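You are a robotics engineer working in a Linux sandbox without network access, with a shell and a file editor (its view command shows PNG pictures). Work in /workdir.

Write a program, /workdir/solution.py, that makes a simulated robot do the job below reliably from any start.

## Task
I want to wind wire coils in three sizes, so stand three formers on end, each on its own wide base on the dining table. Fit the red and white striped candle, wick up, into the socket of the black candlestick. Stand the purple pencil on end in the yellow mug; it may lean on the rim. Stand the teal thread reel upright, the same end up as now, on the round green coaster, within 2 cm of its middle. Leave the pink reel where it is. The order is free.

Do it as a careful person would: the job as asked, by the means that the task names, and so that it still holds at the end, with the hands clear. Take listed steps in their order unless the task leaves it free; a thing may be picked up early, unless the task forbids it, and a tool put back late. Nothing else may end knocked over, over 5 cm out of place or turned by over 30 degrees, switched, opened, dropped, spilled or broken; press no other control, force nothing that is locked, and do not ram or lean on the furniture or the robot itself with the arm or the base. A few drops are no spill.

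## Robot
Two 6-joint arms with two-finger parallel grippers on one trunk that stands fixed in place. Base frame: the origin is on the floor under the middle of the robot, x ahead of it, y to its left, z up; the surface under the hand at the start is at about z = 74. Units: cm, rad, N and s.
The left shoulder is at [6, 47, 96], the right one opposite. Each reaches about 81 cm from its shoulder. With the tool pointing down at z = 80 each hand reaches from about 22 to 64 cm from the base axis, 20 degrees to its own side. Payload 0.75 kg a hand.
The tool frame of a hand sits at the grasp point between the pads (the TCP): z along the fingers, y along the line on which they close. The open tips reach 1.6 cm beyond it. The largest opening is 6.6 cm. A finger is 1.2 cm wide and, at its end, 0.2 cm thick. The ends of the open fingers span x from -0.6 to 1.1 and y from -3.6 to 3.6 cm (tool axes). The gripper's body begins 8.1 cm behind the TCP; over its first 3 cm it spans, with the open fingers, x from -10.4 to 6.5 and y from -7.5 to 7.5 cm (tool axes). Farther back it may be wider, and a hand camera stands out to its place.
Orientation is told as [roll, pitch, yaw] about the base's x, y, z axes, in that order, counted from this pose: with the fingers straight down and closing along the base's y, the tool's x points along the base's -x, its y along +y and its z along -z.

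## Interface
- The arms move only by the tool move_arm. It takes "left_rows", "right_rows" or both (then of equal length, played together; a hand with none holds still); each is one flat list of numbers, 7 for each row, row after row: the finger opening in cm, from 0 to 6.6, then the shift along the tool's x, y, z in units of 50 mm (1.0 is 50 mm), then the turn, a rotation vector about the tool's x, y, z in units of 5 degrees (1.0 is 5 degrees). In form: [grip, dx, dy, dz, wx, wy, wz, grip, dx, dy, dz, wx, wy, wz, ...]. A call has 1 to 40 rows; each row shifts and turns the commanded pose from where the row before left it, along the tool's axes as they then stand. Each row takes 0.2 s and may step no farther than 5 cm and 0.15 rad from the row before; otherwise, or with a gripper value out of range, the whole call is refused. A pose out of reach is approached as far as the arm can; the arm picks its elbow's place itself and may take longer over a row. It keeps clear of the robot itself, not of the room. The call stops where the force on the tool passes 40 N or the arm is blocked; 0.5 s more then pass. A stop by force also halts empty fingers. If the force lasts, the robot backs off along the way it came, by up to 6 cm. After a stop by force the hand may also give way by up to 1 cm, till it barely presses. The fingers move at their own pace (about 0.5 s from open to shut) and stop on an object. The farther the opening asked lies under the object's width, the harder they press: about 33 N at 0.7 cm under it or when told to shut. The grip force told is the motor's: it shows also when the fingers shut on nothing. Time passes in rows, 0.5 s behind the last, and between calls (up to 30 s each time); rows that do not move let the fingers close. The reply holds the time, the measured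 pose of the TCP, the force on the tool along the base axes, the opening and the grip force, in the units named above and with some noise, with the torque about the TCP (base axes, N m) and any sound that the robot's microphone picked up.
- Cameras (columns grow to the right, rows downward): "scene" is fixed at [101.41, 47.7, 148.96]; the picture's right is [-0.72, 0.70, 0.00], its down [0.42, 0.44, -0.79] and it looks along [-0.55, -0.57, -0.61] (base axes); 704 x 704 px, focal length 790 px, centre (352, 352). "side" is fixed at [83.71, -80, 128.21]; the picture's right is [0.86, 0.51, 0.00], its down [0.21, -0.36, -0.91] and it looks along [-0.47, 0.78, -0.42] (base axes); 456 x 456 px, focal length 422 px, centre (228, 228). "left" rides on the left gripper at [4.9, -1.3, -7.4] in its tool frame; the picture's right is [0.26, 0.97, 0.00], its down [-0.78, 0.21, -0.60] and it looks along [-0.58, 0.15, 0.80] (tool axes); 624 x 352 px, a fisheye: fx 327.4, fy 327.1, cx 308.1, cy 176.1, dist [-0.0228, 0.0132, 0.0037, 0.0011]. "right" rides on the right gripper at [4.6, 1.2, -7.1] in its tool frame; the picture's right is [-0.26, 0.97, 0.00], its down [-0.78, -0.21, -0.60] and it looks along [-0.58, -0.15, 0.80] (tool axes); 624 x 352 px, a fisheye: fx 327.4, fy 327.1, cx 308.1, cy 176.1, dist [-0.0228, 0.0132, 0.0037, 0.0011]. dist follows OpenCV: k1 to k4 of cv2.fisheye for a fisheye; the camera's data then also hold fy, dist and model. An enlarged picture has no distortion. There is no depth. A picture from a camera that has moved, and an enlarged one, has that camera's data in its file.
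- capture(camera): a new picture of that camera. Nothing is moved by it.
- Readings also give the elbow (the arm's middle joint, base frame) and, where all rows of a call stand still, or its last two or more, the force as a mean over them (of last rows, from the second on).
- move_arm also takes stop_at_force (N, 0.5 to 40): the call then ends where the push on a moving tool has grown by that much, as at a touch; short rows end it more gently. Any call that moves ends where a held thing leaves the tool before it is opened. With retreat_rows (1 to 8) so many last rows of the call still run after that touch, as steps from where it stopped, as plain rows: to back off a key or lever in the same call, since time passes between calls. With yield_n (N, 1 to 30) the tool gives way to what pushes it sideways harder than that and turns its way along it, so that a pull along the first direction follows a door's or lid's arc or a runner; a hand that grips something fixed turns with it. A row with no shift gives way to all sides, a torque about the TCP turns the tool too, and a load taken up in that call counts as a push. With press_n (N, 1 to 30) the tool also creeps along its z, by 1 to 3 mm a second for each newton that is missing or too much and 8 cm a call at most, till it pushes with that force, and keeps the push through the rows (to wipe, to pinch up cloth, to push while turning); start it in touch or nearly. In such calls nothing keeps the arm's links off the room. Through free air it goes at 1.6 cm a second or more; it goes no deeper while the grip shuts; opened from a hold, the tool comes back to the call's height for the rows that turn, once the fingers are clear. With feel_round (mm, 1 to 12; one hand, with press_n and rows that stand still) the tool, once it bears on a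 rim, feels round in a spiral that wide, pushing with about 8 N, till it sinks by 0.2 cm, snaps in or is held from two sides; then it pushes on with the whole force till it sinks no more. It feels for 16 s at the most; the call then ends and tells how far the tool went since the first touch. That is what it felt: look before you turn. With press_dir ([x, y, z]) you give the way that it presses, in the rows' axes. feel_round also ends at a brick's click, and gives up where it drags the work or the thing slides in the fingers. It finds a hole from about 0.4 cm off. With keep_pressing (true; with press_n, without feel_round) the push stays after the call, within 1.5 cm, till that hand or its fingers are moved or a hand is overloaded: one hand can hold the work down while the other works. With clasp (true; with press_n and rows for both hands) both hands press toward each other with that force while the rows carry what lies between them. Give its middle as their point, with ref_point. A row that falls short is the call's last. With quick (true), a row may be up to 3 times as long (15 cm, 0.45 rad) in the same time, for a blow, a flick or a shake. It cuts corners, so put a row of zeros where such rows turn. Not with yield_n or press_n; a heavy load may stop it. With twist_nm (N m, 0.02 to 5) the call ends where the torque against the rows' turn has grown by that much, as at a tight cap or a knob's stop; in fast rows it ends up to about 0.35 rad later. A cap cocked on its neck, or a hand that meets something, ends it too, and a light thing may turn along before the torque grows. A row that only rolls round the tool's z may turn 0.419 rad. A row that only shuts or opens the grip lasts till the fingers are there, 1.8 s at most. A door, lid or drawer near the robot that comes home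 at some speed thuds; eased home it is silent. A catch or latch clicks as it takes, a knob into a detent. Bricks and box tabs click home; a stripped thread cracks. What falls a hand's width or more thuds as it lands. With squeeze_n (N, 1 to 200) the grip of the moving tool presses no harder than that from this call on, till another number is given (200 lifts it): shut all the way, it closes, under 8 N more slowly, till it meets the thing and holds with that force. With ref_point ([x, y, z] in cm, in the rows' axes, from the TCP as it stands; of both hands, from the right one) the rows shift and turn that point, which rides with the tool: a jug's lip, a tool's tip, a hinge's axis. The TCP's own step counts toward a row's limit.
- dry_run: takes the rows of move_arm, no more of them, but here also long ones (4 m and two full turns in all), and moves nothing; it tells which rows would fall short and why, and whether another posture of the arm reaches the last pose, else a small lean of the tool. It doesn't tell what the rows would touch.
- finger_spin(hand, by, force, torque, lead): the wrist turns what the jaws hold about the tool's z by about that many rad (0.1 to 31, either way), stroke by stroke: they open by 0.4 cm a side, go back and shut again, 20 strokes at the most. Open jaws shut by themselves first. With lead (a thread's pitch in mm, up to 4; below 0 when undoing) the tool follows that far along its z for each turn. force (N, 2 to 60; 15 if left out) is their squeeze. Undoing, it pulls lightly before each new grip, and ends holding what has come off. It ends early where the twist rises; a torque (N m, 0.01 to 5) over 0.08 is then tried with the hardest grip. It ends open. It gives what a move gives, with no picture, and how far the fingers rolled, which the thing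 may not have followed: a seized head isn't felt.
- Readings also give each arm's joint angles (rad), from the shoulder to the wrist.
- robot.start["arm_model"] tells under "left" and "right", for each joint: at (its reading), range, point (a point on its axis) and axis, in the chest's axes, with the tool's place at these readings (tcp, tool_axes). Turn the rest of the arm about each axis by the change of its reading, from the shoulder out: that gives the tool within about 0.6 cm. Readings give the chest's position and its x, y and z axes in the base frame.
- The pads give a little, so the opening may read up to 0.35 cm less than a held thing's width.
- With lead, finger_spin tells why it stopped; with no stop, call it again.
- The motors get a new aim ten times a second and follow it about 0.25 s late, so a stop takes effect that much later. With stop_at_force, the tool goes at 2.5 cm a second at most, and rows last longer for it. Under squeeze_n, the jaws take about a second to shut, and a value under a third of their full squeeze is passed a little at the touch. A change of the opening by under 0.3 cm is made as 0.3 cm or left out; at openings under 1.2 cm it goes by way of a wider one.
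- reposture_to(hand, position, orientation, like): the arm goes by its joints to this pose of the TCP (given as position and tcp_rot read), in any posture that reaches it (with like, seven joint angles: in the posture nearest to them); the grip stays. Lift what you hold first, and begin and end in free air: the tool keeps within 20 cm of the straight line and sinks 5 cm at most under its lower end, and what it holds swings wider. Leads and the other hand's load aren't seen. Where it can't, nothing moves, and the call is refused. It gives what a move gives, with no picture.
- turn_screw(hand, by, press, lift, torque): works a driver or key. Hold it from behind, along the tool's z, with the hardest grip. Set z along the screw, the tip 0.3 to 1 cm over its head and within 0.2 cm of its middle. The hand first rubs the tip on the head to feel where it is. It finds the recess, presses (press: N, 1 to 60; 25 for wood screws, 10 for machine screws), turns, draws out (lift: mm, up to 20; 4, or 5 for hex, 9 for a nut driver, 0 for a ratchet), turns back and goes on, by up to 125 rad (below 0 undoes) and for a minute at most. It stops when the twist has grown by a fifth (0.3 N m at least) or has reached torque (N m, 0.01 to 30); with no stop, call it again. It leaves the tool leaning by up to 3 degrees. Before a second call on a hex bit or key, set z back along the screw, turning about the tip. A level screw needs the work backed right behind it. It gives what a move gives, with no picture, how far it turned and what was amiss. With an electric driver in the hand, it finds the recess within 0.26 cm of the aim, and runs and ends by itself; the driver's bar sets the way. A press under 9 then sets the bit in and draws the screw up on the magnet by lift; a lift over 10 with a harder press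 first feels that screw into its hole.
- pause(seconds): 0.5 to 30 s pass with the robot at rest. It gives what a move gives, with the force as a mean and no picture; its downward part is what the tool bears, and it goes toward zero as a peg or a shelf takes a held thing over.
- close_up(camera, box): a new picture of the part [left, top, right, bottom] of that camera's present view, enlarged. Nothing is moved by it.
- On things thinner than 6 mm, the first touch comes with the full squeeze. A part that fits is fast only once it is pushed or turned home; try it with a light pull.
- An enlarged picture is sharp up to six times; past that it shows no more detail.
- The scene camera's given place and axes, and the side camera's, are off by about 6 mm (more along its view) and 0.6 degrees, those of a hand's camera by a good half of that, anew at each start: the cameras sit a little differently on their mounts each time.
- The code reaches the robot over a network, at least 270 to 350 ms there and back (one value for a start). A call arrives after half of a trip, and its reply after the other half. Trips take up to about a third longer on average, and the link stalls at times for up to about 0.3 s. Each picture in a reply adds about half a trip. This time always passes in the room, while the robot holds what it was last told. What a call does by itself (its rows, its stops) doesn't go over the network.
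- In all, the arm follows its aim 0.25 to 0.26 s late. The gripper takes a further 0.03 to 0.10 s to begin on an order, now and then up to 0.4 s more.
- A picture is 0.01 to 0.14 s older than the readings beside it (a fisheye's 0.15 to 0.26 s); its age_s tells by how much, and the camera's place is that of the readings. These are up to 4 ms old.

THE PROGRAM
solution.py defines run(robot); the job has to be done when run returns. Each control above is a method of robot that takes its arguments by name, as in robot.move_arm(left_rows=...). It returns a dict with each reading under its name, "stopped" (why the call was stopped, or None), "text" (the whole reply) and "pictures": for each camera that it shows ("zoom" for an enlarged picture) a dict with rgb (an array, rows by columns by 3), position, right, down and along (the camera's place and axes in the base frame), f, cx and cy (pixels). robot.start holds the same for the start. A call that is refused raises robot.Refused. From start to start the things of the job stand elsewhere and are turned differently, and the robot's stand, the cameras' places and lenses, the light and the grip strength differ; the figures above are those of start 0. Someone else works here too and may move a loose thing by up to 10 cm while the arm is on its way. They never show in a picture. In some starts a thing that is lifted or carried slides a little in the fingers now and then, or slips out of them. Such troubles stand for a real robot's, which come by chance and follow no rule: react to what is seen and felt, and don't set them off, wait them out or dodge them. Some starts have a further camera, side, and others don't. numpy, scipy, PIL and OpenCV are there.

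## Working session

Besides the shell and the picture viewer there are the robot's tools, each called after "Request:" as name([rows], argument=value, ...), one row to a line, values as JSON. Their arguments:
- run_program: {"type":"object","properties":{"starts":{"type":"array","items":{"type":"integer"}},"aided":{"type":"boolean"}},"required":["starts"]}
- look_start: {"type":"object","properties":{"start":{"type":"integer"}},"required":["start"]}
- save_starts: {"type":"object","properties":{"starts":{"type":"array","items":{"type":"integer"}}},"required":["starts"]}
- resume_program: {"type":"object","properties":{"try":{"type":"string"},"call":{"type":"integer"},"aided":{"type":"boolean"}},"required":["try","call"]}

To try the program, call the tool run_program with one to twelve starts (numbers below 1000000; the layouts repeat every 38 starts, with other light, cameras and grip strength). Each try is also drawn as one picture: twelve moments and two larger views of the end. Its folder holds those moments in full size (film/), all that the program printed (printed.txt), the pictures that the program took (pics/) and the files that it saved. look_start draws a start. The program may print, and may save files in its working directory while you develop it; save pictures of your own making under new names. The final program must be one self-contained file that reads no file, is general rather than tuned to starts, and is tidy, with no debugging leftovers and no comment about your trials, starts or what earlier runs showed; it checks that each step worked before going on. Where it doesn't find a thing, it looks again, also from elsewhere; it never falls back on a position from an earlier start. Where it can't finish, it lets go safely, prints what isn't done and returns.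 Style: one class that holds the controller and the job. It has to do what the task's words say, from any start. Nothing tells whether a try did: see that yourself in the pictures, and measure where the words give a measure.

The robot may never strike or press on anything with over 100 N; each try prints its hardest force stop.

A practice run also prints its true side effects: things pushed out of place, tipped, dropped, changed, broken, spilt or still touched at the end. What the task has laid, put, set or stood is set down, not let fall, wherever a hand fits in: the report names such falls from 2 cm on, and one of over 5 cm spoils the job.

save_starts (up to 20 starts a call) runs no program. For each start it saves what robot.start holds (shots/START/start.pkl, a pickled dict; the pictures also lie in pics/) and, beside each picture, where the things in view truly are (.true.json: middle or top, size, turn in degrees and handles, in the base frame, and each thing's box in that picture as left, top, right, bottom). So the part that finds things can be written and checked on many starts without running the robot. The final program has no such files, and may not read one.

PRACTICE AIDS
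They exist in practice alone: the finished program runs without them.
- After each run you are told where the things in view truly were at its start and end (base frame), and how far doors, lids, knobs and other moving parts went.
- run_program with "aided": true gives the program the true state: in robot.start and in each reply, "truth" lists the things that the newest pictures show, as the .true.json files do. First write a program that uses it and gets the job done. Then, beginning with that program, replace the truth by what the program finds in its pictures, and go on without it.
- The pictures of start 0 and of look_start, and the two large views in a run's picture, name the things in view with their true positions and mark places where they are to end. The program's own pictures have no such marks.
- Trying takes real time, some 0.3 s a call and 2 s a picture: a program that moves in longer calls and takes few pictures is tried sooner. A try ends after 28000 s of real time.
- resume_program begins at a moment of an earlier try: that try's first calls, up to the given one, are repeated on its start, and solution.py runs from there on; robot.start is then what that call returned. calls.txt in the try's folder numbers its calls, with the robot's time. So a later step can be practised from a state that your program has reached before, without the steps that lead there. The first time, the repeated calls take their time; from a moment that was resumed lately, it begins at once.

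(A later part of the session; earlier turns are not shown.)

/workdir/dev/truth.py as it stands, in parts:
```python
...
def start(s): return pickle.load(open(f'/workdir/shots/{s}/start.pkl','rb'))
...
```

View /workdir/out/sheet_side.png

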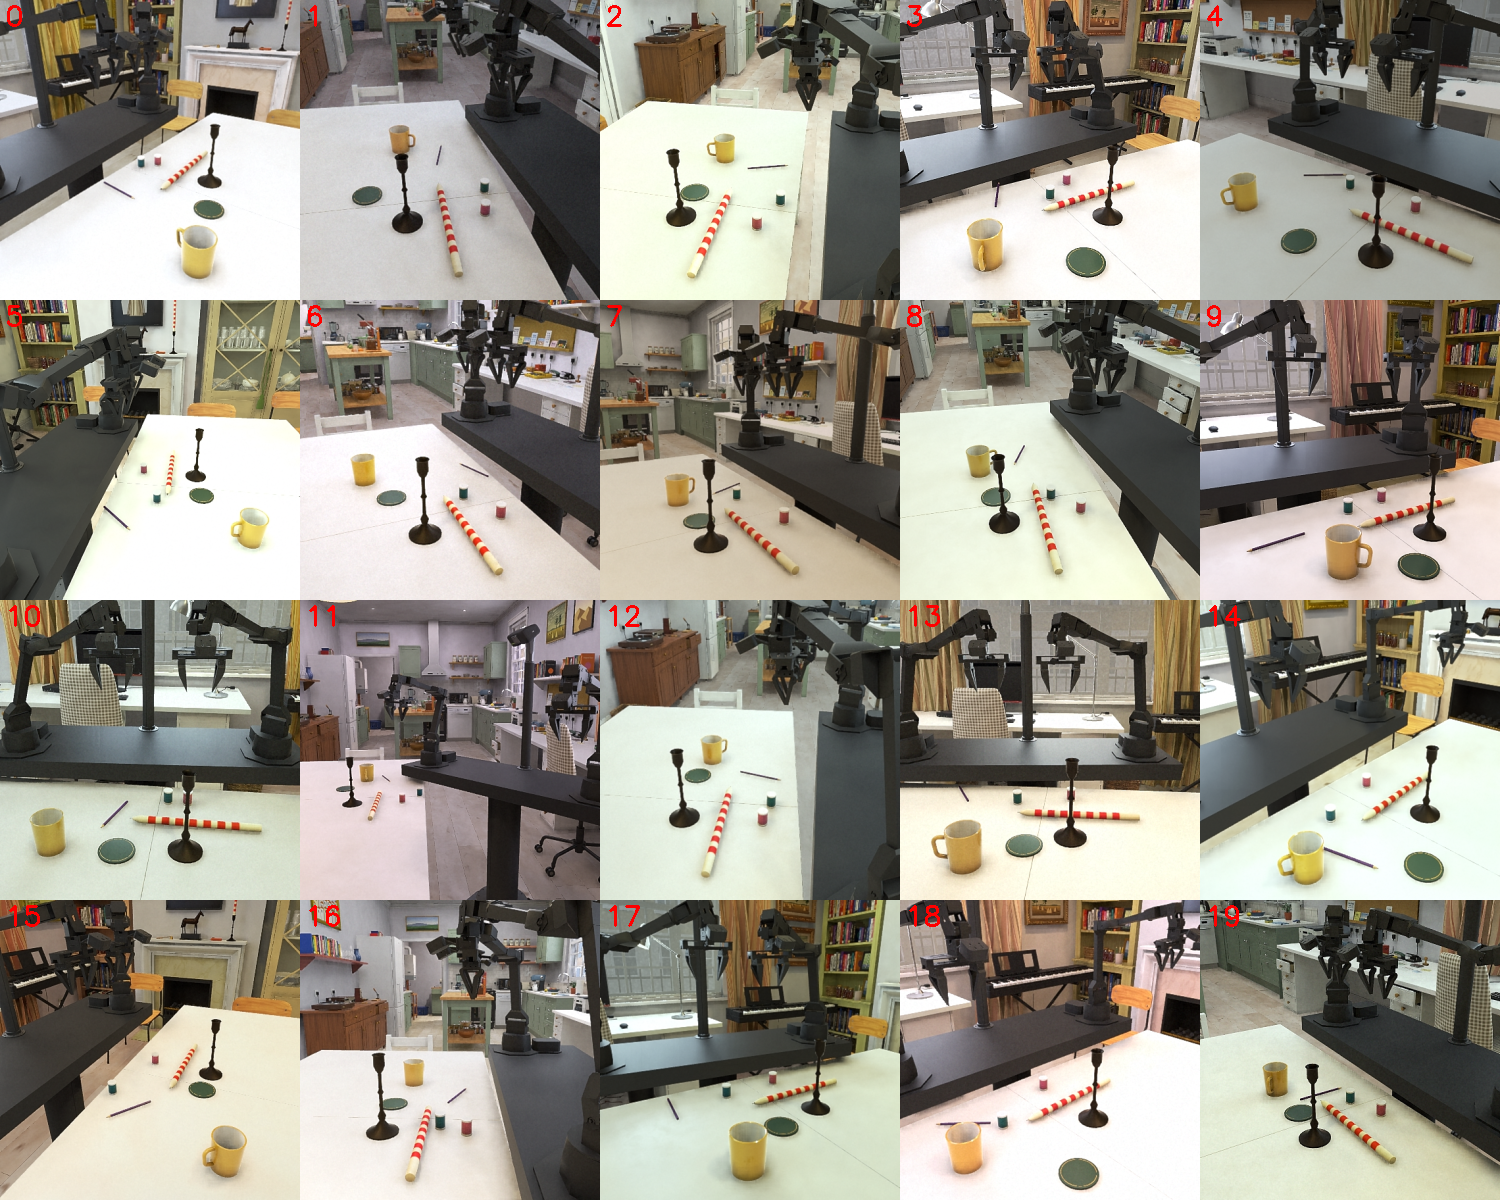

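View /workdir/out/sheet_right.png

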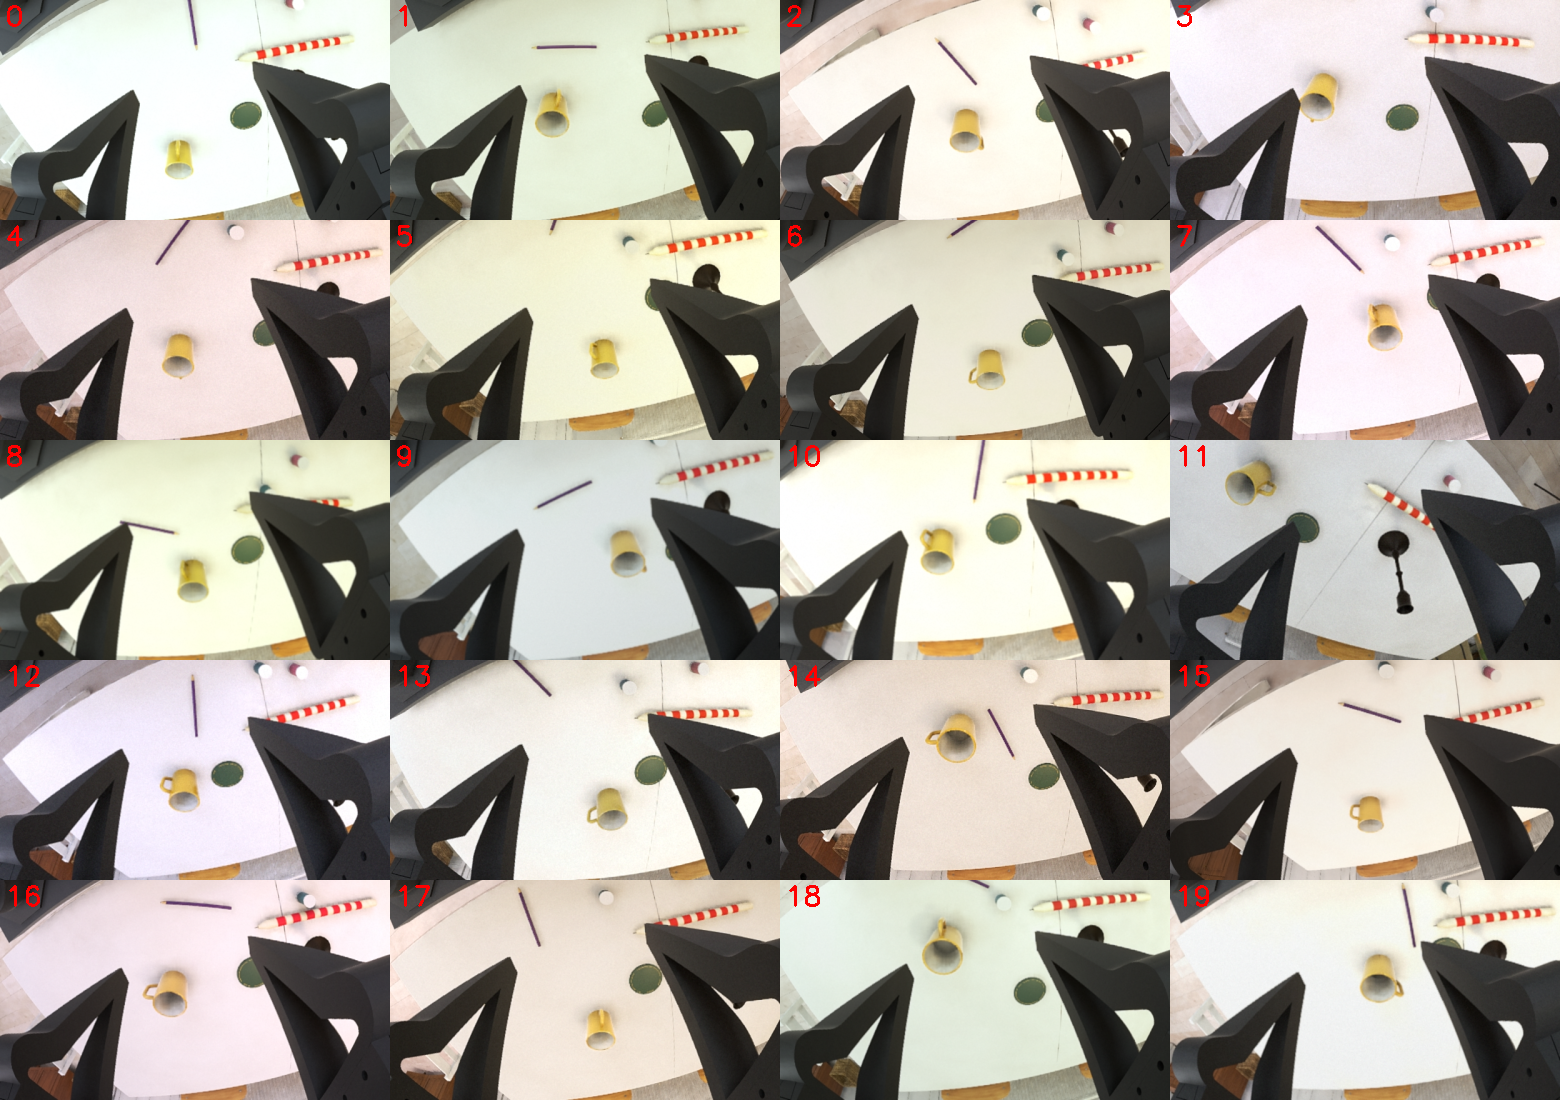

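```bash
cd /workdir; cat > solution.py <<'E'
import numpy as np, pickle, time
from scipy.spatial.transform import Rotation as Rot
R0=np.diag([-1.,1,-1])
LOG=[]
def proj(p,X):
    d=np.asarray(X)-p['position']
    z=d@p['along']
    return np.array([p['cx']+p['f']*(d@p['right'])/z,p['cy']+p['f']*(d@p['down'])/z])
def run(robot):
    def call(name,**k):
        t=time.time()
        try:
            r=getattr(robot,name)(**k)
        except robot.Refused as e:
            print('REFUSED',name,e); return None
        LOG.append((name,k,r))
        print('---',name,{a:b for a,b in k.items() if 'rows' not in a},round(time.time()-t,2),list(r.keys()),{c:(p['rgb'].shape,p['f'],p['cx'],p['cy']) for c,p in r.get('pictures',{}).items()})
        print(r['text'])
        return r
    s=robot.start
    print([m for m in dir(robot) if not m.startswith('_')])
    print(s['truth'])
    LOG.append(('start',{},s))
    pts={'socket':[57.2,6.2,93.2],'base':[57.2,6.2,76],'stem':[57.2,6.2,85],'reel':[31.5,5,76.3],'foot':[47.5,24,75],'wick':[45,-6,75],'pencil':[36,-16.6,74.4],'mug':[68.1,-32.4,79]}
    for cam in ('scene','side'):
        p=s['pictures'][cam]
        for n,X in pts.items():
            u=proj(p,X); h=p['rgb'].shape[0]/12
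            call('close_up',camera=cam,box=[float(u[0]-h),float(u[1]-h),float(u[0]+h),float(u[1]+h)])
    call('close_up',camera='left',box=[180,150,330,310])
    call('close_up',camera='left',box=[0,0,624,352])
    call('close_up',camera='left',box=[160,50,230,120])
    call('capture',camera='left')
    call('move_arm',left_rows=[6.6,0,0,0,0,0,0]*2)
    call('move_arm',left_rows=[6.6,0,0,0,0,0,0]*2)
    call('move_arm',left_rows=[6.6,0,0,0.4,0,0,0]*5)
    call('pause',seconds=1)
    call('move_arm',left_rows=[6.6,0,0,-0.4,0,0,0]*5)
    call('pause',seconds=1)
    for i in range(4):
        call('move_arm',left_rows=[6.6,0,0.04,0,0,0,0])
    call('dry_run',left_rows=[6.6,0,0,0,0,0,18,6.6,-20,0,0,0,0,0])
    call('move_arm',left_rows=[0,0,0,0,0,0,0]*4)
    call('capture',camera='left')
    pickle.dump(LOG,open('log.pkl','wb'))
E
```

```text
(no output)
```

Request:
run_program(starts=[0], aided=true)

```text
start 0: the program ran to its end; ended at 28 s after 33 calls; force stops 0; side effects: none; picture: runs/003_start0/film.png
truly, at the start (base frame, cm): striped candle middle [46.3, 9.5, 75.1], turned -4.0 degrees; left candlestick socket top [57.2, 6.2, 93.2], turned -4.0 degrees; coloured pencil middle [32.1, -15.8, 74.4], turned -11.0 degrees; mug top [68.1, -32.4, 74.4], turned 162.0 degrees; thread reel middle [29.4, 2.9, 76.3], turned 156.0 degrees; coaster middle [62.8, -9.9, 74.3], turned 56.0 degrees; thread reel middle [34.3, 7.9, 76.3], turned -4.0 degrees
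truly, at the end (base frame, cm): striped candle middle [46.3, 9.5, 75.1], turned -4.0 degrees; left candlestick socket top [57.2, 6.2, 93.2], turned -4.0 degrees; coloured pencil middle [32.1, -15.8, 74.4], turned -11.0 degrees; mug top [68.1, -32.4, 74.4], turned 162.0 degrees; thread reel middle [29.4, 2.9, 76.3], turned 156.0 degrees; coaster middle [62.8, -9.9, 74.3], turned 56.0 degrees; thread reel middle [34.3, 7.9, 76.3], turned -4.0 degrees; candlestick middle [57.2, 6.2, 85.1], turned -4.0 degrees
z of", 'chest position', 'chest axes', 'truth', 'pictures'] {}
time: 24.4
left_position: [27.7, 9.71, 111.29]
left_tcp_rot: [0.023, 0.012, 0.0]
left_ft_force: [8.9, -17.0, 11.3]
left_moment: [0.21, 0.2, 0.01]
left_width: 6.61
left_gripper_force: 0.1
left_joint angles: [1.044, 0.312, 0.0, 0.969, 0.0, 1.885, 1.044]
left_elbow: [13.5, 34.11, 122.7]
right_position: [31.06, -17.15, 111.87]
right_tcp_rot: [-0.009, 0.005, 0.0]
right_ft_force: [-3.5, -5.0, -5.3]
right_moment: [0.31, -0.13, 0.02]
right_width: 6.61
right_gripper_force: 0.1
right_joint angles: [0.873, 0.138, 0.0, 1.201, -0.002, 1.815, 0.873]
right_elbow: [12.41, -39.29, 124.91]
left joints allow a turn about the tool's z of: [4.014, -1.92]
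chest position: [0.02, 0.02, 95.99]
chest axes: [[1.0, 0.0, 0.0], [0.0, 1.0, 0.0], [0.0, 0.0, 1.0]]
--- dry_run {} 0.64 ['stopped', 'text', 'left hand would fall short', 'truth', 'pictures'] {}
left hand would fall short: row 2 (row 2: joint 5 at its end (1 is at the shoulder); short by 93.5 cm and 0.0 rad; no clear posture reaches the last pose from here)
--- move_arm {} 2.72 ['stopped', 'text', 'time', 'left_position', 'left_tcp_rot', 'left_ft_force', 'left_mean force', 'left_moment', 'left_width', 'left_gripper_force', 'left_joint angles', 'left_elbow', 'right_position', 'right_tcp_rot', 'right_ft_force', 'right_mean force', 'right_moment', 'right_width', 'right_gripper_force', 'right_joint angles', 'right_elbow', "left joints allow a turn about the tool's z of", 'chest position', 'chest axes', 'truth', 'pictures'] {}
time: 26.9
left_position: [27.75, 9.74, 111.29]
left_tcp_rot: [0.023, 0.012, 0.002]
left_ft_force: [5.2, -9.6, 4.1]
left_mean force: [5.84, -11.01, 5.73]
left_moment: [0.09, 0.15, -0.01]
left_width: 0.0
left_gripper_force: 23.5
left_joint angles: [1.042, 0.312, 0.0, 0.969, 0.0, 1.885, 1.044]
left_elbow: [13.5, 34.11, 122.7]
right_position: [31.06, -17.15, 111.87]
right_tcp_rot: [-0.009, 0.005, 0.0]
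right_ft_force: [-4.0, -4.7, -5.7]
right_mean force: [-3.23, -4.35, -4.87]
right_moment: [0.31, -0.16, 0.06]
right_width: 6.61
right_gripper_force: 0.1
right_joint angles: [0.873, 0.138, 0.0, 1.201, -0.002, 1.815, 0.873]
right_elbow: [12.41, -39.29, 124.91]
left joints allow a turn about the tool's z of: [4.014, -1.92]
chest position: [0.02, 0.02, 95.99]
chest axes: [[1.0, 0.0, 0.0], [0.0, 1.0, 0.0], [0.0, 0.0, 1.0]]
--- capture {'camera': 'left'} 1.36 ['stopped', 'text', 'taken', 'truth', 'pictures'] {'left': ((352, 624, 3), 327.4, 308.1, 176.1)}
taken
```

```bash
cd /workdir; ls runs/003_start0 runs/003_start0/pics; cat runs/003_start0/calls.txt | cut -c1-150; grep -E "^(---|left_position|left_tcp_rot|left_ft|time|\[')" runs/003_start0/printed.txt | sed -E "s/\['stopped.*'pictures'\]//" | cut -c1-200
```

```text
runs/003_start0:
calls.txt
film
film.png
log.pkl
pics
printed.txt
solution.py

runs/003_start0/pics:
000_left.json
000_left.png
000_right.json
000_right.png
000_scene.json
000_scene.png
000_side.json
000_side.png
001_zoom.json
001_zoom.png
002_zoom.json
002_zoom.png
003_zoom.json
003_zoom.png
004_zoom.json
004_zoom.png
005_zoom.json
005_zoom.png
006_zoom.json
006_zoom.png
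007_zoom.json
007_zoom.png
008_zoom.json
008_zoom.png
009_zoom.json
009_zoom.png
010_zoom.json
010_zoom.png
011_zoom.json
011_zoom.png
013_zoom.json
013_zoom.png
014_zoom.json
014_zoom.png
015_zoom.json
015_zoom.png
016_zoom.json
016_zoom.png
017_zoom.json
017_zoom.png
018_zoom.json
018_zoom.png
019_zoom.json
019_zoom.png
020_zoom.json
020_zoom.png
021_left.json
021_left.png
037_left.json
037_left.png
1 0.2 s close_up
2 0.7 s close_up
3 1.3 s close_up
4 1.8 s close_up
5 2.3 s close_up
6 2.9 s close_up
7 3.4 s close_up
8 3.9 s close_up
9 4.4 s close_up
10 4.9 s close_up
11 5.3 s close_up
12 5.9 s close_up
13 6.4 s close_up
14 7.0 s close_up
15 7.5 s close_up
16 8.0 s close_up
17 8.5 s close_up
18 9.0 s close_up
19 9.6 s close_up
20 10.0 s capture
21 11.5 s move_arm
22 12.8 s move_arm
23 14.6 s move_arm
24 16.5 s pause
25 18.3 s move_arm
26 20.2 s pause
27 21.2 s move_arm
28 22.3 s move_arm
29 23.3 s move_arm
30 24.4 s move_arm
31 24.8 s dry_run
32 26.9 s move_arm
33 27.2 s capture
['Refused', 'start']
--- close_up {'camera': 'scene', 'box': [321.0309563411336, 365.7602961707977, 438.364289674467, 483.09362950413106]} 1.18  {'zoom': ((704, 704, 3), 4735.2, 185.9, -82.5)}
--- close_up {'camera': 'scene', 'box': [317.9009001700198, 474.3121560879685, 435.23423350335315, 591.6454894213018]} 1.31  {'zoom': ((704, 704, 3), 4739.2, 204.7, -734.0)}
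--- close_up {'camera': 'scene', 'box': [319.44493542778264, 420.7642675373923, 436.778268761116, 538.0976008707256]} 1.34  {'zoom': ((704, 704, 3), 4735.2, 195.5, -412.3)}
--- close_up {'camera': 'scene', 'box': [444.40240217530527, 363.8292405236303, 561.7357355086386, 481.16257385696366]} 1.25  {'zoom': ((704, 704, 3), 4735.2, -553.8, -70.8)}
--- close_up {'camera': 'scene', 'box': [492.227344637081, 522.8170863802909, 609.5606779704143, 640.1504197136242]} 1.21  {'zoom': ((704, 704, 3), 4735.2, -840.7, -1024.2)}
--- close_up {'camera': 'scene', 'box': [316.6279875321916, 378.4288537571254, 433.96132086552495, 495.7621870904588]} 1.29  {'zoom': ((704, 704, 3), 4735.2, 212.3, -158.3)}
--- close_up {'camera': 'scene', 'box': [308.2886656124033, 317.0914246605177, 425.62199894573666, 434.4247579938511]} 1.14  {'zoom': ((704, 704, 3), 4739.2, 262.3, 209.5)}
--- close_up {'camera': 'scene', 'box': [57.739979325579064, 341.99291642233413, 175.07331265891239, 459.3262497556675]} 1.19  {'zoom': ((704, 704, 3), 4735.2, 1764.8, 60.3)}
--- close_up {'camera': 'side', 'box': [286.36573424055337, 168.14030231314516, 362.36573424055337, 244.14030231314516]} 1.06  {'zoom': ((456, 456, 3), 2533.9, -350.4, 359.4)}
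--- close_up {'camera': 'side', 'box': [279.5217002808595, 234.74191344697692, 355.5217002808595, 310.7419134469769]} 1.01  {'zoom': ((456, 456, 3), 2533.9, -309.0, -40.2)}
--- close_up {'camera': 'side', 'box': [282.9769453626656, 201.11775397234564, 358.9769453626656, 277.11775397234567]} 0.86  {'zoom': ((456, 456, 3), 2533.9, -330.0, 161.4)}
--- close_up {'camera': 'side', 'box': [185.57797688860597, 210.22430329605206, 261.577976888606, 286.2243032960521]} 1.22  {'zoom': ((456, 456, 3), 2533.9, 254.4, 106.8)}
--- close_up {'camera': 'side', 'box': [268.3649673580742, 201.14035771575166, 344.3649673580742, 277.14035771575163]} 1.04  {'zoom': ((456, 456, 3), 2533.9, -242.4, 161.4)}
--- close_up {'camera': 'side', 'box': [210.52639316459943, 247.80073367488137, 286.5263931645994, 323.80073367488137]} 1.07  {'zoom': ((456, 456, 3), 2533.9, 105.0, -118.8)}
--- close_up {'camera': 'side', 'box': [152.3286785441584, 260.99040127673027, 228.3286785441584, 336.99040127673027]} 1.06  {'zoom': ((456, 456, 3), 2533.9, 454.2, -198.0)}
--- close_up {'camera': 'side', 'box': [261.7264329537346, 347.47229654379555, 337.7264329537346, 423.47229654379555]} 1.09  {'zoom': ((456, 456, 3), 2533.9, -202.2, -717.0)}
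--- close_up {'camera': 'left', 'box': [180, 150, 330, 310]} 1.38  {'zoom': ((624, 624, 3), 1140.2, 523.2, 96.1)}
--- close_up {'camera': 'left', 'box': [0, 0, 624, 352]} 1.45  {'zoom': ((624, 624, 3), 184.9, 303.5, 312.0)}
--- close_up {'camera': 'left', 'box': [160, 50, 230, 120]} 1.41  {'zoom': ((624, 624, 3), 2289.6, 1187.4, 1020.2)}
--- capture {'camera': 'left'} 1.47  {'left': ((352, 624, 3), 327.4, 308.1, 176.1)}
--- move_arm {} 1.97  {}
time: 11.5
left_position: [27.55, 9.15, 111.79]
left_tcp_rot: [0.012, 0.007, 0.0]
left_ft_force: [-4.3, 7.5, -7.3]
--- move_arm {} 1.83  {}
time: 12.8
left_position: [27.55, 9.15, 111.79]
left_tcp_rot: [0.012, 0.007, 0.0]
left_ft_force: [-4.7, 7.5, -8.2]
--- move_arm {} 2.49  {}
time: 14.6
left_position: [27.75, 9.02, 100.82]
left_tcp_rot: [0.032, 0.017, 0.0]
left_ft_force: [9.6, -19.0, 4.8]
--- pause {'seconds': 1} 2.29  {}
time: 16.5
left_position: [27.74, 9.03, 100.78]
left_tcp_rot: [0.032, 0.017, 0.0]
left_ft_force: [10.6, -17.8, 4.4]
--- move_arm {} 2.86  {}
time: 18.3
left_position: [27.56, 9.39, 111.93]
left_tcp_rot: [0.003, 0.002, 0.0]
left_ft_force: [-10.6, 16.5, -12.5]
--- pause {'seconds': 1} 2.26  {}
time: 20.2
left_position: [27.55, 9.37, 112.01]
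left_tcp_rot: [0.003, 0.002, 0.0]
left_ft_force: [-9.9, 19.1, -14.1]
--- move_arm {} 1.37  {}
time: 21.2
left_position: [27.55, 9.37, 112.01]
left_tcp_rot: [0.003, 0.002, 0.0]
left_ft_force: [-1.1, 1.5, 0.6]
--- move_arm {} 1.29  {}
time: 22.3
left_position: [27.54, 9.44, 111.81]
left_tcp_rot: [0.009, 0.005, 0.0]
left_ft_force: [5.5, -10.1, 7.8]
--- move_arm {} 1.53  {}
time: 23.3
left_position: [27.57, 9.56, 111.58]
left_tcp_rot: [0.016, 0.009, 0.0]
left_ft_force: [6.1, -13.4, 10.5]
--- move_arm {} 1.35  {}
time: 24.4
left_position: [27.7, 9.71, 111.29]
left_tcp_rot: [0.023, 0.012, 0.0]
left_ft_force: [8.9, -17.0, 11.3]
--- dry_run {} 0.64  {}
--- move_arm {} 2.72  {}
time: 26.9
left_position: [27.75, 9.74, 111.29]
left_tcp_rot: [0.023, 0.012, 0.002]
left_ft_force: [5.2, -9.6, 4.1]
--- capture {'camera': 'left'} 1.36  {'left': ((352, 624, 3), 327.4, 308.1, 176.1)}
```

```bash
cd /workdir; python3 - <<'E'
import pickle,cv2,numpy as np
L=pickle.load(open('runs/003_start0/log.pkl','rb'))
ims=[r['pictures']['zoom']['rgb'] for n,k,r in L if n=='close_up']
a=[cv2.resize(i,(500,500),interpolation=cv2.INTER_AREA) for i in ims]
cv2.imwrite('out/a.png',np.vstack([np.hstack(a[0:4]),np.hstack(a[4:8]),np.hstack([a[8],a[16],a[17],a[18]])])[:,:,::-1])
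for n,k,r in L:
    if n=='close_up' and k['camera']=='left':
        print({a:b for a,b in r['pictures']['zoom'].items() if a!='rgb'}, r['text'])
print(L[20][2]['pictures']['left']['position'])
print(L[20][2]['truth'])
print(L[23][2]['truth'])
E
```

```text
{'position': array([ 22.65,   7.65, 119.22]), 'right': array([-0.2555,  0.9668,  0.0119]), 'down': array([0.7795, 0.1986, 0.5942]), 'along': array([ 0.572 ,  0.1612, -0.8042]), 'f': 1140.2, 'cx': 523.2, 'cy': 96.1, 'age_s': 0.197} 3.48 times; it has an f, cx and cy of its own
{'position': array([ 22.65,   7.65, 119.22]), 'right': array([-0.2555,  0.9668,  0.0119]), 'down': array([0.7795, 0.1986, 0.5942]), 'along': array([ 0.572 ,  0.1612, -0.8042]), 'f': 184.9, 'cx': 303.5, 'cy': 312.0, 'age_s': 0.199} 0.56 times; it has an f, cx and cy of its own
{'position': array([ 22.65,   7.65, 119.22]), 'right': array([-0.2555,  0.9668,  0.0119]), 'down': array([0.7795, 0.1986, 0.5942]), 'along': array([ 0.572 ,  0.1612, -0.8042]), 'f': 2289.6, 'cx': 1187.4, 'cy': 1020.2, 'age_s': 0.207} 6.99 times; it has an f, cx and cy of its own
[ 22.65   7.65 119.22]
[{'name': 'striped candle', 'centre': [46.3, 9.5, 75.1], 'size': [2.1, 2.1, 36.0], 'yaw': -4.0, 'tilt': 90, 'foot_top_z': [74.0, 76.1]}, {'name': 'left candlestick socket', 'top': [57.2, 6.2, 93.2], 'size': [2.4, 2.4], 'yaw': -4.0}, {'name': 'coloured pencil', 'centre': [32.1, -15.8, 74.4], 'size': [15.7, 0.7, 0.7], 'yaw': -11.0, 'tilt': 0, 'foot_top_z': [74.0, 74.7]}, {'name': 'mug', 'top': [68.1, -32.4, 74.4], 'size': [5.0, 5.0], 'yaw': 162.0}, {'name': 'thread reel', 'centre': [29.4, 2.9, 76.3], 'size': [3.0, 3.0, 4.5], 'yaw': 156.0, 'tilt': 0, 'foot_top_z': [74.0, 78.5]}, {'name': 'coaster', 'centre': [62.8, -9.9, 74.3], 'size': [9.6, 9.6, 0.6], 'yaw': 56.0, 'tilt': 0, 'foot_top_z':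 [74.0, 74.6]}, {'name': 'thread reel', 'centre': [34.3, 7.9, 76.3], 'size': [3.0, 3.0, 4.5], 'yaw': -4.0, 'tilt': 0, 'foot_top_z': [74.0, 78.5]}]
[{'name': 'striped candle', 'centre': [46.3, 9.5, 75.1], 'size': [2.1, 2.1, 36.0], 'yaw': -4.0, 'tilt': 90, 'foot_top_z': [74.0, 76.1]}, {'name': 'left candlestick socket', 'top': [57.2, 6.2, 93.2], 'size': [2.4, 2.4], 'yaw': -4.0}, {'name': 'coloured pencil', 'centre': [32.1, -15.8, 74.4], 'size': [15.7, 0.7, 0.7], 'yaw': -11.0, 'tilt': 0, 'foot_top_z': [74.0, 74.7]}, {'name': 'mug', 'top': [68.1, -32.4, 74.4], 'size': [5.0, 5.0], 'yaw': 162.0}, {'name': 'thread reel', 'centre': [29.4, 2.9, 76.3], 'size': [3.0, 3.0, 4.5], 'yaw': 156.0, 'tilt': 0, 'foot_top_z': [74.0, 78.5]}, {'name': 'coaster', 'centre': [62.8, -9.9, 74.3], 'size': [9.6, 9.6, 0.6], 'yaw': 56.0, 'tilt': 0, 'foot_top_z': [74.0, 74.6]}, {'name': 'thread reel', 'centre': [34.3, 7.9, 76.3], 'size': [3.0, 3.0, 4.5], 'yaw': -4.0, 'tilt': 0, 'foot_top_z': [74.0, 78.5]}, {'name': 'candlestick', 'centre': [57.2, 6.2, 85.1], 'size': [9.0, 9.0, 22.2], 'yaw': -4.0, 'tilt': 0, 'foot_top_z': [74.0, 96.2]}]
```

View /workdir/out/a.png

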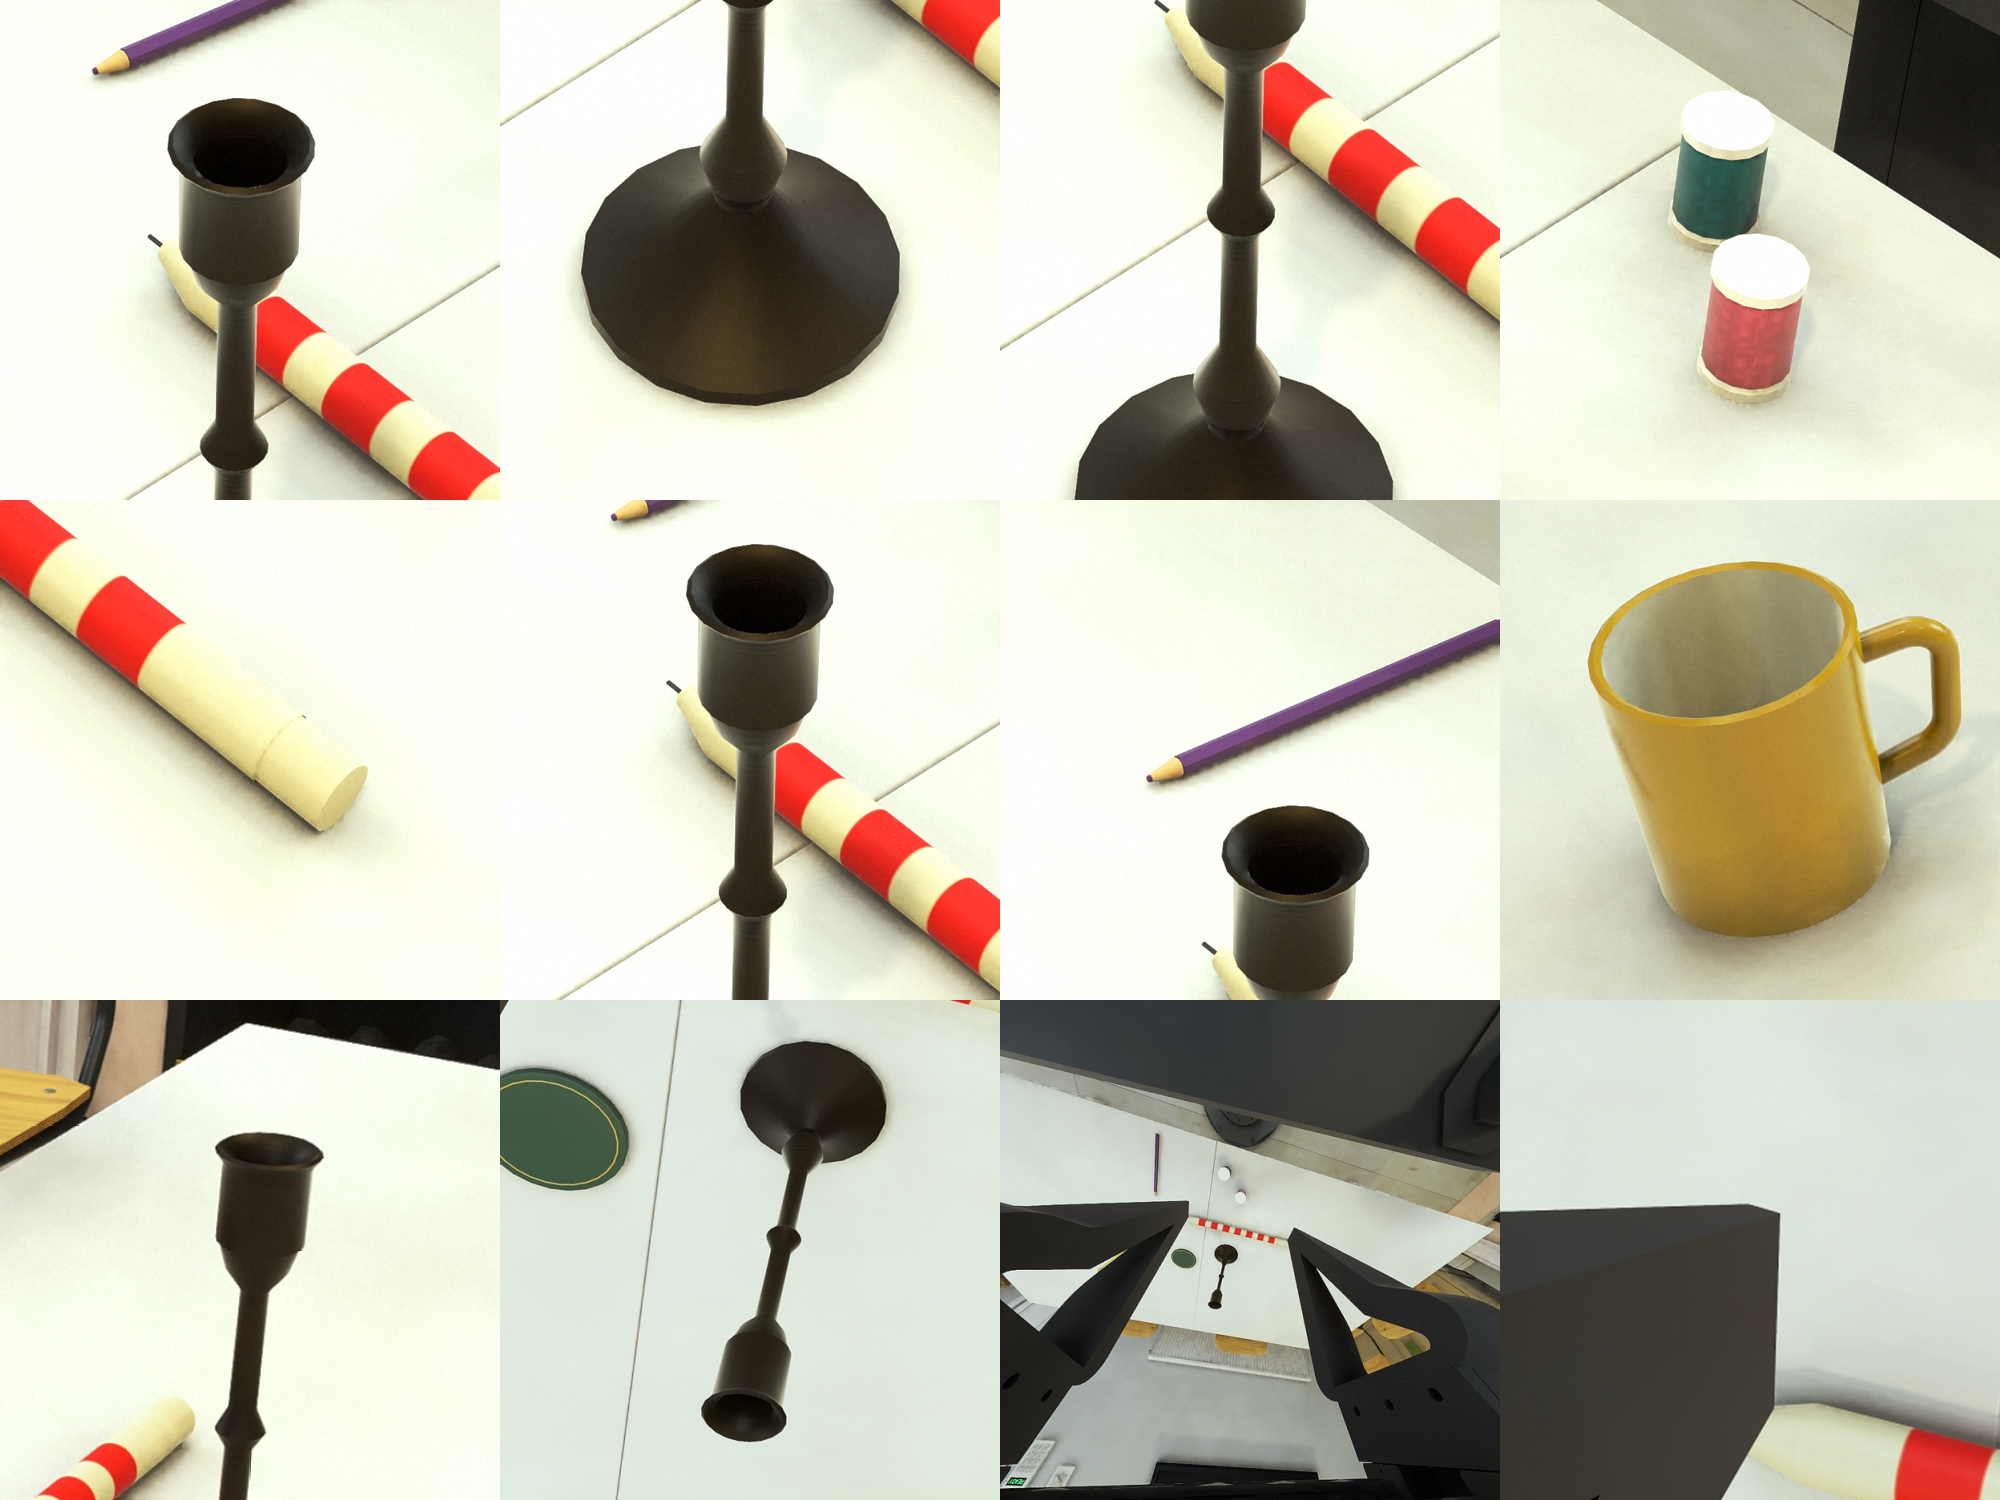

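View /workdir/runs/003_start0/pics/037_left.png

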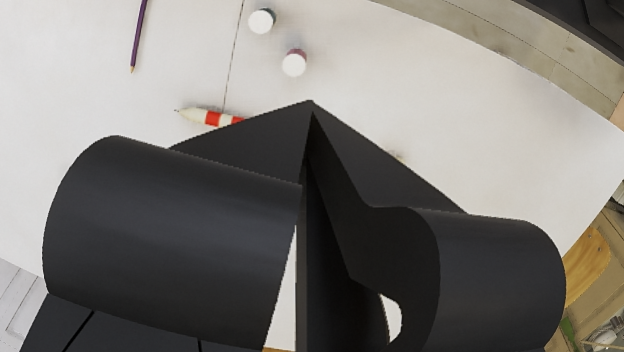

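View /workdir/runs/003_start0/film.png

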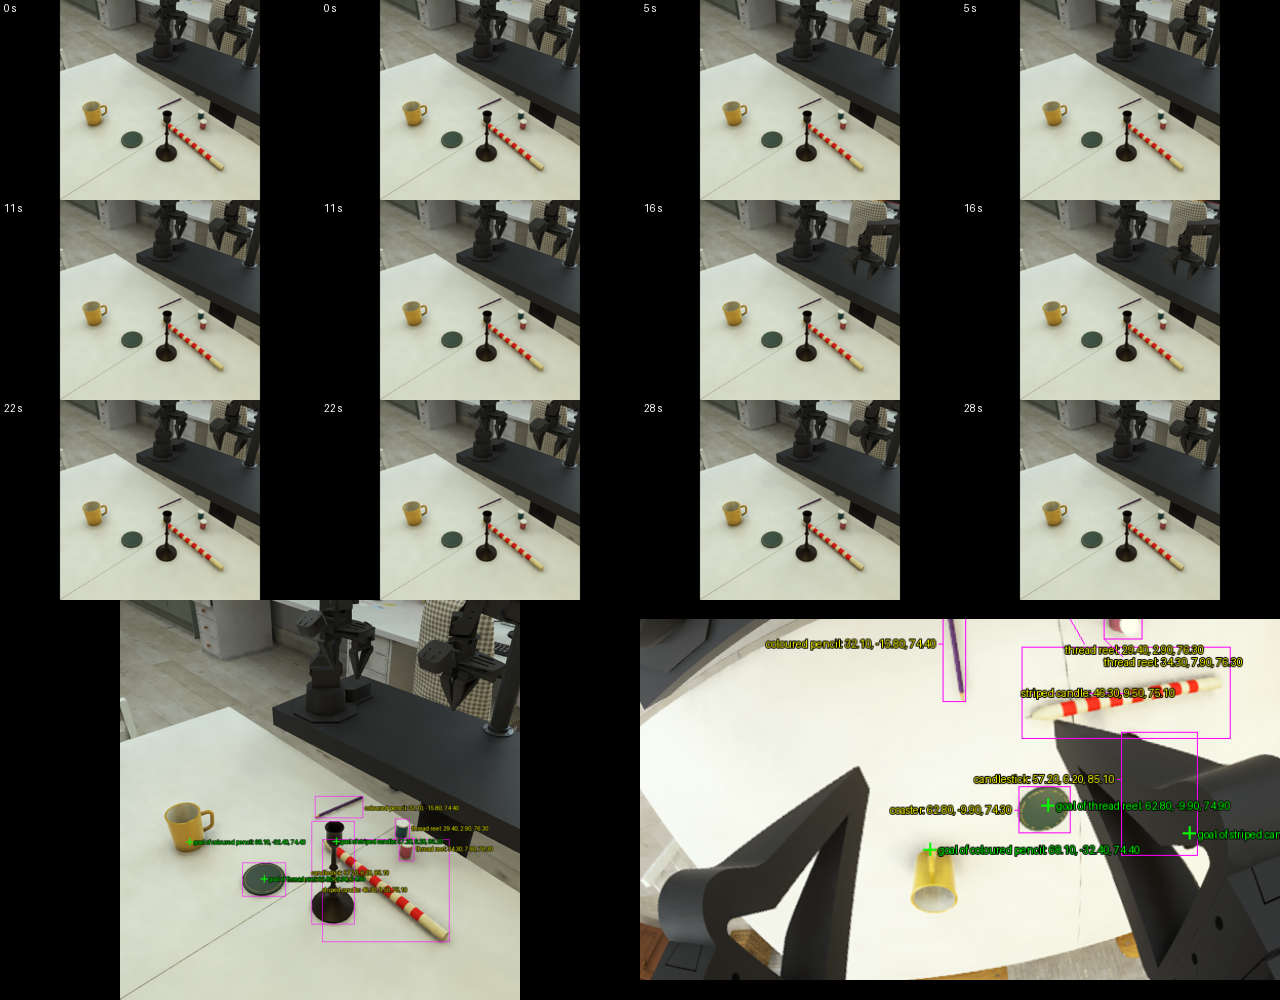

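```bash
cd /workdir; cat > dev/kin0.py <<'E'
import numpy as np, pickle, time
from scipy.spatial.transform import Rotation as Rot
R0=np.diag([-1.,1,-1])
L1,L2,L3=30.594,30.0,19.97
SH={'left':np.array([6.,47,96]),'right':np.array([6.,-47,96])}
def Rz(a): return Rot.from_rotvec([0,0,a]).as_matrix()
def Ry(a): return Rot.from_rotvec([0,a,0]).as_matrix()
def Rx(a): return Rot.from_rotvec([a,0,0]).as_matrix()
def fk(h,q):
    A=Rz(q[0])@Ry(q[1]); B=A@Ry(q[2]); R=B@Rz(q[3])@Ry(q[4])@Rz(q[5])
    return SH[h]+L1*A[:,2]+L2*B[:,2]+L3*R[:,2],R
def ik(h,p,R):
    w=p-L3*R[:,2]-SH[h]; r=np.hypot(w[0],w[1]); d=np.linalg.norm(w)
    c=(d*d-L1*L1-L2*L2)/(2*L1*L2)
    if abs(c)>1: return None
    q3=np.arccos(c); q1=np.arctan2(w[1],w[0])
    q2=np.arctan2(r,w[2])-np.arctan2(L2*np.sin(q3),L1+L2*c)
    M=(Rz(q1)@Ry(q2+q3)).T@R
    return np.array([q1,q2,q3,np.arctan2(M[1,2],M[0,2]),np.arccos(np.clip(M[2,2],-1,1)),np.arctan2(M[2,1],-M[2,0])])
def pose(r,h): return np.array(r[h+'_position']),Rot.from_euler('xyz',r[h+'_tcp_rot']).as_matrix()@R0
def proj(p,X):
    d=np.asarray(X)-p['position']
    z=d@p['along']
    return np.array([p['cx']+p['f']*(d@p['right'])/z,p['cy']+p['f']*(d@p['down'])/z])
class X:
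    def __init__(s,robot):
        s.robot=robot; s.LOG=[('start',{},robot.start,None)]
        s.cmd={h:pose(robot.start,h) for h in SH}; s.r=robot.start
    def call(s,name,**k):
        r=getattr(s.robot,name)(**k)
        if 'left_position' in r: s.r=r
        if r['stopped']: print('STOPPED',r['stopped'])
        s.LOG.append((name,k,r,dict(s.cmd))); return r
    def play(s,h,poses,grip=6.6,**k):
        for i in range(0,len(poses),40):
            rows=[]
            for p,R in poses[i:i+40]:
                p0,Rr=s.cmd[h]
                rows+=[grip,*(Rr.T@(p-p0)/5),*(Rot.from_matrix(Rr.T@R).as_rotvec()/np.radians(5))]
                s.cmd[h]=(p,R)
            r=s.call('move_arm',**{h+'_rows':[float(v) for v in rows]},**k)
        return r
    def joint(s,h,q,grip=6.6,still=1):
        q0=ik(h,*s.cmd[h]); n=int(np.ceil(max(np.abs(q-q0).sum()/0.14,np.abs(q-q0)[:3].sum()/0.05)))+1
        return s.play(h,[fk(h,q0+(q-q0)*t) for t in np.linspace(0,1,n+1)[1:]]+[fk(h,q)]*still,grip)
    def zoom(s,cam,P,size):
        p=s.robot.start['pictures'][cam]; u=proj(p,P); hh=size*p['f']/((P-p['position'])@p['along'])/2
        W=p['rgb'].shape[0]; u=np.clip(u,hh,W-hh)
        return s.call('close_up',camera=cam,box=[float(u[0]-hh),float(u[1]-hh),float(u[0]+hh),float(u[1]+hh)])
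    def save(s): pickle.dump(s.LOG,open('log.pkl','wb'))
E
cat > dev/exp1.py <<'E'
def postures(h,target,n,seed):
    rng=np.random.default_rng(seed); out=[]
    sg=1 if h=='left' else -1
    view=np.array([-0.45,0.12*sg,0.88]); view/=np.linalg.norm(view)
    while len(out)<n:
        q=rng.uniform([-1.3,-0.2,0.4,-1.6,0.5,-2.9],[1.3,1.2,2.0,1.6,2.0,2.9])
        p,R=fk(h,q)
        if not(104<p[2]<112 and p[0]>28): continue
        d=target-p; 
        if np.linalg.norm(d)>42: continue
        if (R@view)@d/np.linalg.norm(d)<0.985: continue
        if (p+R@[-10.4,0,-8])[2]<104: continue
        out.append(q)
    out.sort(key=lambda q:q[5])
    return out
def run(robot):
    x=X(robot)
    T={t['name']:np.array(t.get('centre',t.get('top'))) for t in robot.start['truth']}
    target=(T['striped candle']+T['coaster']+T['left candlestick socket'])/3; target[2]=78
    park={'left':np.array([0.2,0.1,1.3,0,1.6,0]),'right':np.array([-0.2,0.1,1.3,0,1.6,0])}
    x.joint('right',park['right'])
    for h in ('left','right'):
        for q in postures(h,target,14,1):
            q0=ik(h,*x.cmd[h])
            low=min(fk(h,q0+(q-q0)*t)[0][2] for t in np.linspace(0,1,20))
            if low<103:
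                m=(q0+q)/2; m[1]-=(106-low)/35; x.joint(h,m,still=0)
            x.joint(h,q,still=2)
            x.call('capture',camera=h)
        x.joint(h,park[h])
    x.save()
E
cat dev/kin0.py dev/exp1.py > solution.py; python3 - <<'E'
import sys,time; sys.path.insert(0,'/workdir')
from solution import *
L=pickle.load(open('/workdir/runs/003_start0/log.pkl','rb'))
for n,k,r in L:
    if 'left_position' in r: print(np.round(ik('left',*pose(r,'left')),4),r['left_joint angles'])
t=time.time(); print(np.round(postures('left',np.array([55,2,78.]),14,1),2),time.time()-t)
E
```

```text
[-1.0535e+00  5.2380e-01  7.3290e-01  1.7000e-03  1.8977e+00 -1.0529e+00] [1.052, 0.328, 0.0, 0.927, 0.0, 1.899, 1.051]
[-1.0532e+00  5.2360e-01  7.3320e-01 -2.0000e-04  1.8986e+00 -1.0532e+00] [1.052, 0.328, 0.0, 0.927, 0.0, 1.901, 1.052]
[-1.0532e+00  5.2360e-01  7.3320e-01 -2.0000e-04  1.8986e+00 -1.0532e+00] [1.052, 0.328, 0.0, 0.927, 0.0, 1.901, 1.052]
[-1.0512e+00  4.9620e-01  1.1456e+00  1.1000e-03  1.5360e+00 -1.0510e+00] [1.051, 0.3, 0.0, 1.34, 0.0, 1.536, 1.051]
[-1.0513e+00  4.9580e-01  1.1475e+00  1.1000e-03  1.5345e+00 -1.0511e+00] [1.051, 0.298, 0.0, 1.344, 0.0, 1.534, 1.051]
[-1.0502e+00  5.0700e-01  7.5380e-01 -3.0000e-04  1.8845e+00 -1.0502e+00] [1.051, 0.311, 0.0, 0.948, 0.0, 1.885, 1.051]
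[-1.0506e+00  5.0870e-01  7.4830e-01 -3.0000e-04  1.8882e+00 -1.0507e+00] [1.051, 0.312, 0.0, 0.944, 0.0, 1.888, 1.051]
[-1.0506e+00  5.0870e-01  7.4830e-01 -3.0000e-04  1.8882e+00 -1.0507e+00] [1.051, 0.312, 0.0, 0.944, 0.0, 1.888, 1.051]
[-1.0502e+00  5.0890e-01  7.5510e-01  1.0000e-04  1.8879e+00 -1.0501e+00] [1.051, 0.312, 0.0, 0.951, 0.0, 1.888, 1.051]
[-1.0482e+00  5.0880e-01  7.6330e-01  2.0000e-04  1.8879e+00 -1.0481e+00] [1.049, 0.312, 0.0, 0.96, 0.0, 1.888, 1.047]
[-1.0443e+00  5.0870e-01  7.7360e-01  1.2000e-03  1.8851e+00 -1.0438e+00] [1.044, 0.312, 0.0, 0.969, 0.0, 1.885, 1.044]
[-1.0430e+00  5.0870e-01  7.7370e-01  1.2000e-03  1.8851e+00 -1.0445e+00] [1.042, 0.312, 0.0, 0.969, 0.0, 1.885, 1.044]
[[-0.6   0.25  1.45 -0.29  0.62 -2.39]
 [-0.99  0.04  1.73  0.1   0.6  -1.95]
 [-0.89  0.18  1.45 -0.15  0.69 -1.86]
 [-0.29  0.53  0.98 -0.81  1.28 -1.31]
 [-0.41  0.19  1.55 -0.86  0.81 -1.25]
 [-0.6   0.26  1.32 -0.57  1.   -1.2 ]
 [-0.66  0.77  0.42 -0.15  1.92  0.14]
 [-0.37  0.03  1.65 -0.67  1.17  0.15]
 [-0.4   0.17  1.63 -0.72  1.09  0.23]
 [-0.45  0.53  0.81 -0.27  1.74  0.41]
 [-0.84  0.33  1.29  0.23  1.18  0.62]
 [-0.4   0.44  1.02 -0.17  1.35  1.56]
 [-1.14  0.3   1.4   0.81  1.02  1.89]
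 [-0.49 -0.04  1.72 -0.12  0.64  2.67]] 1.500403881072998
```

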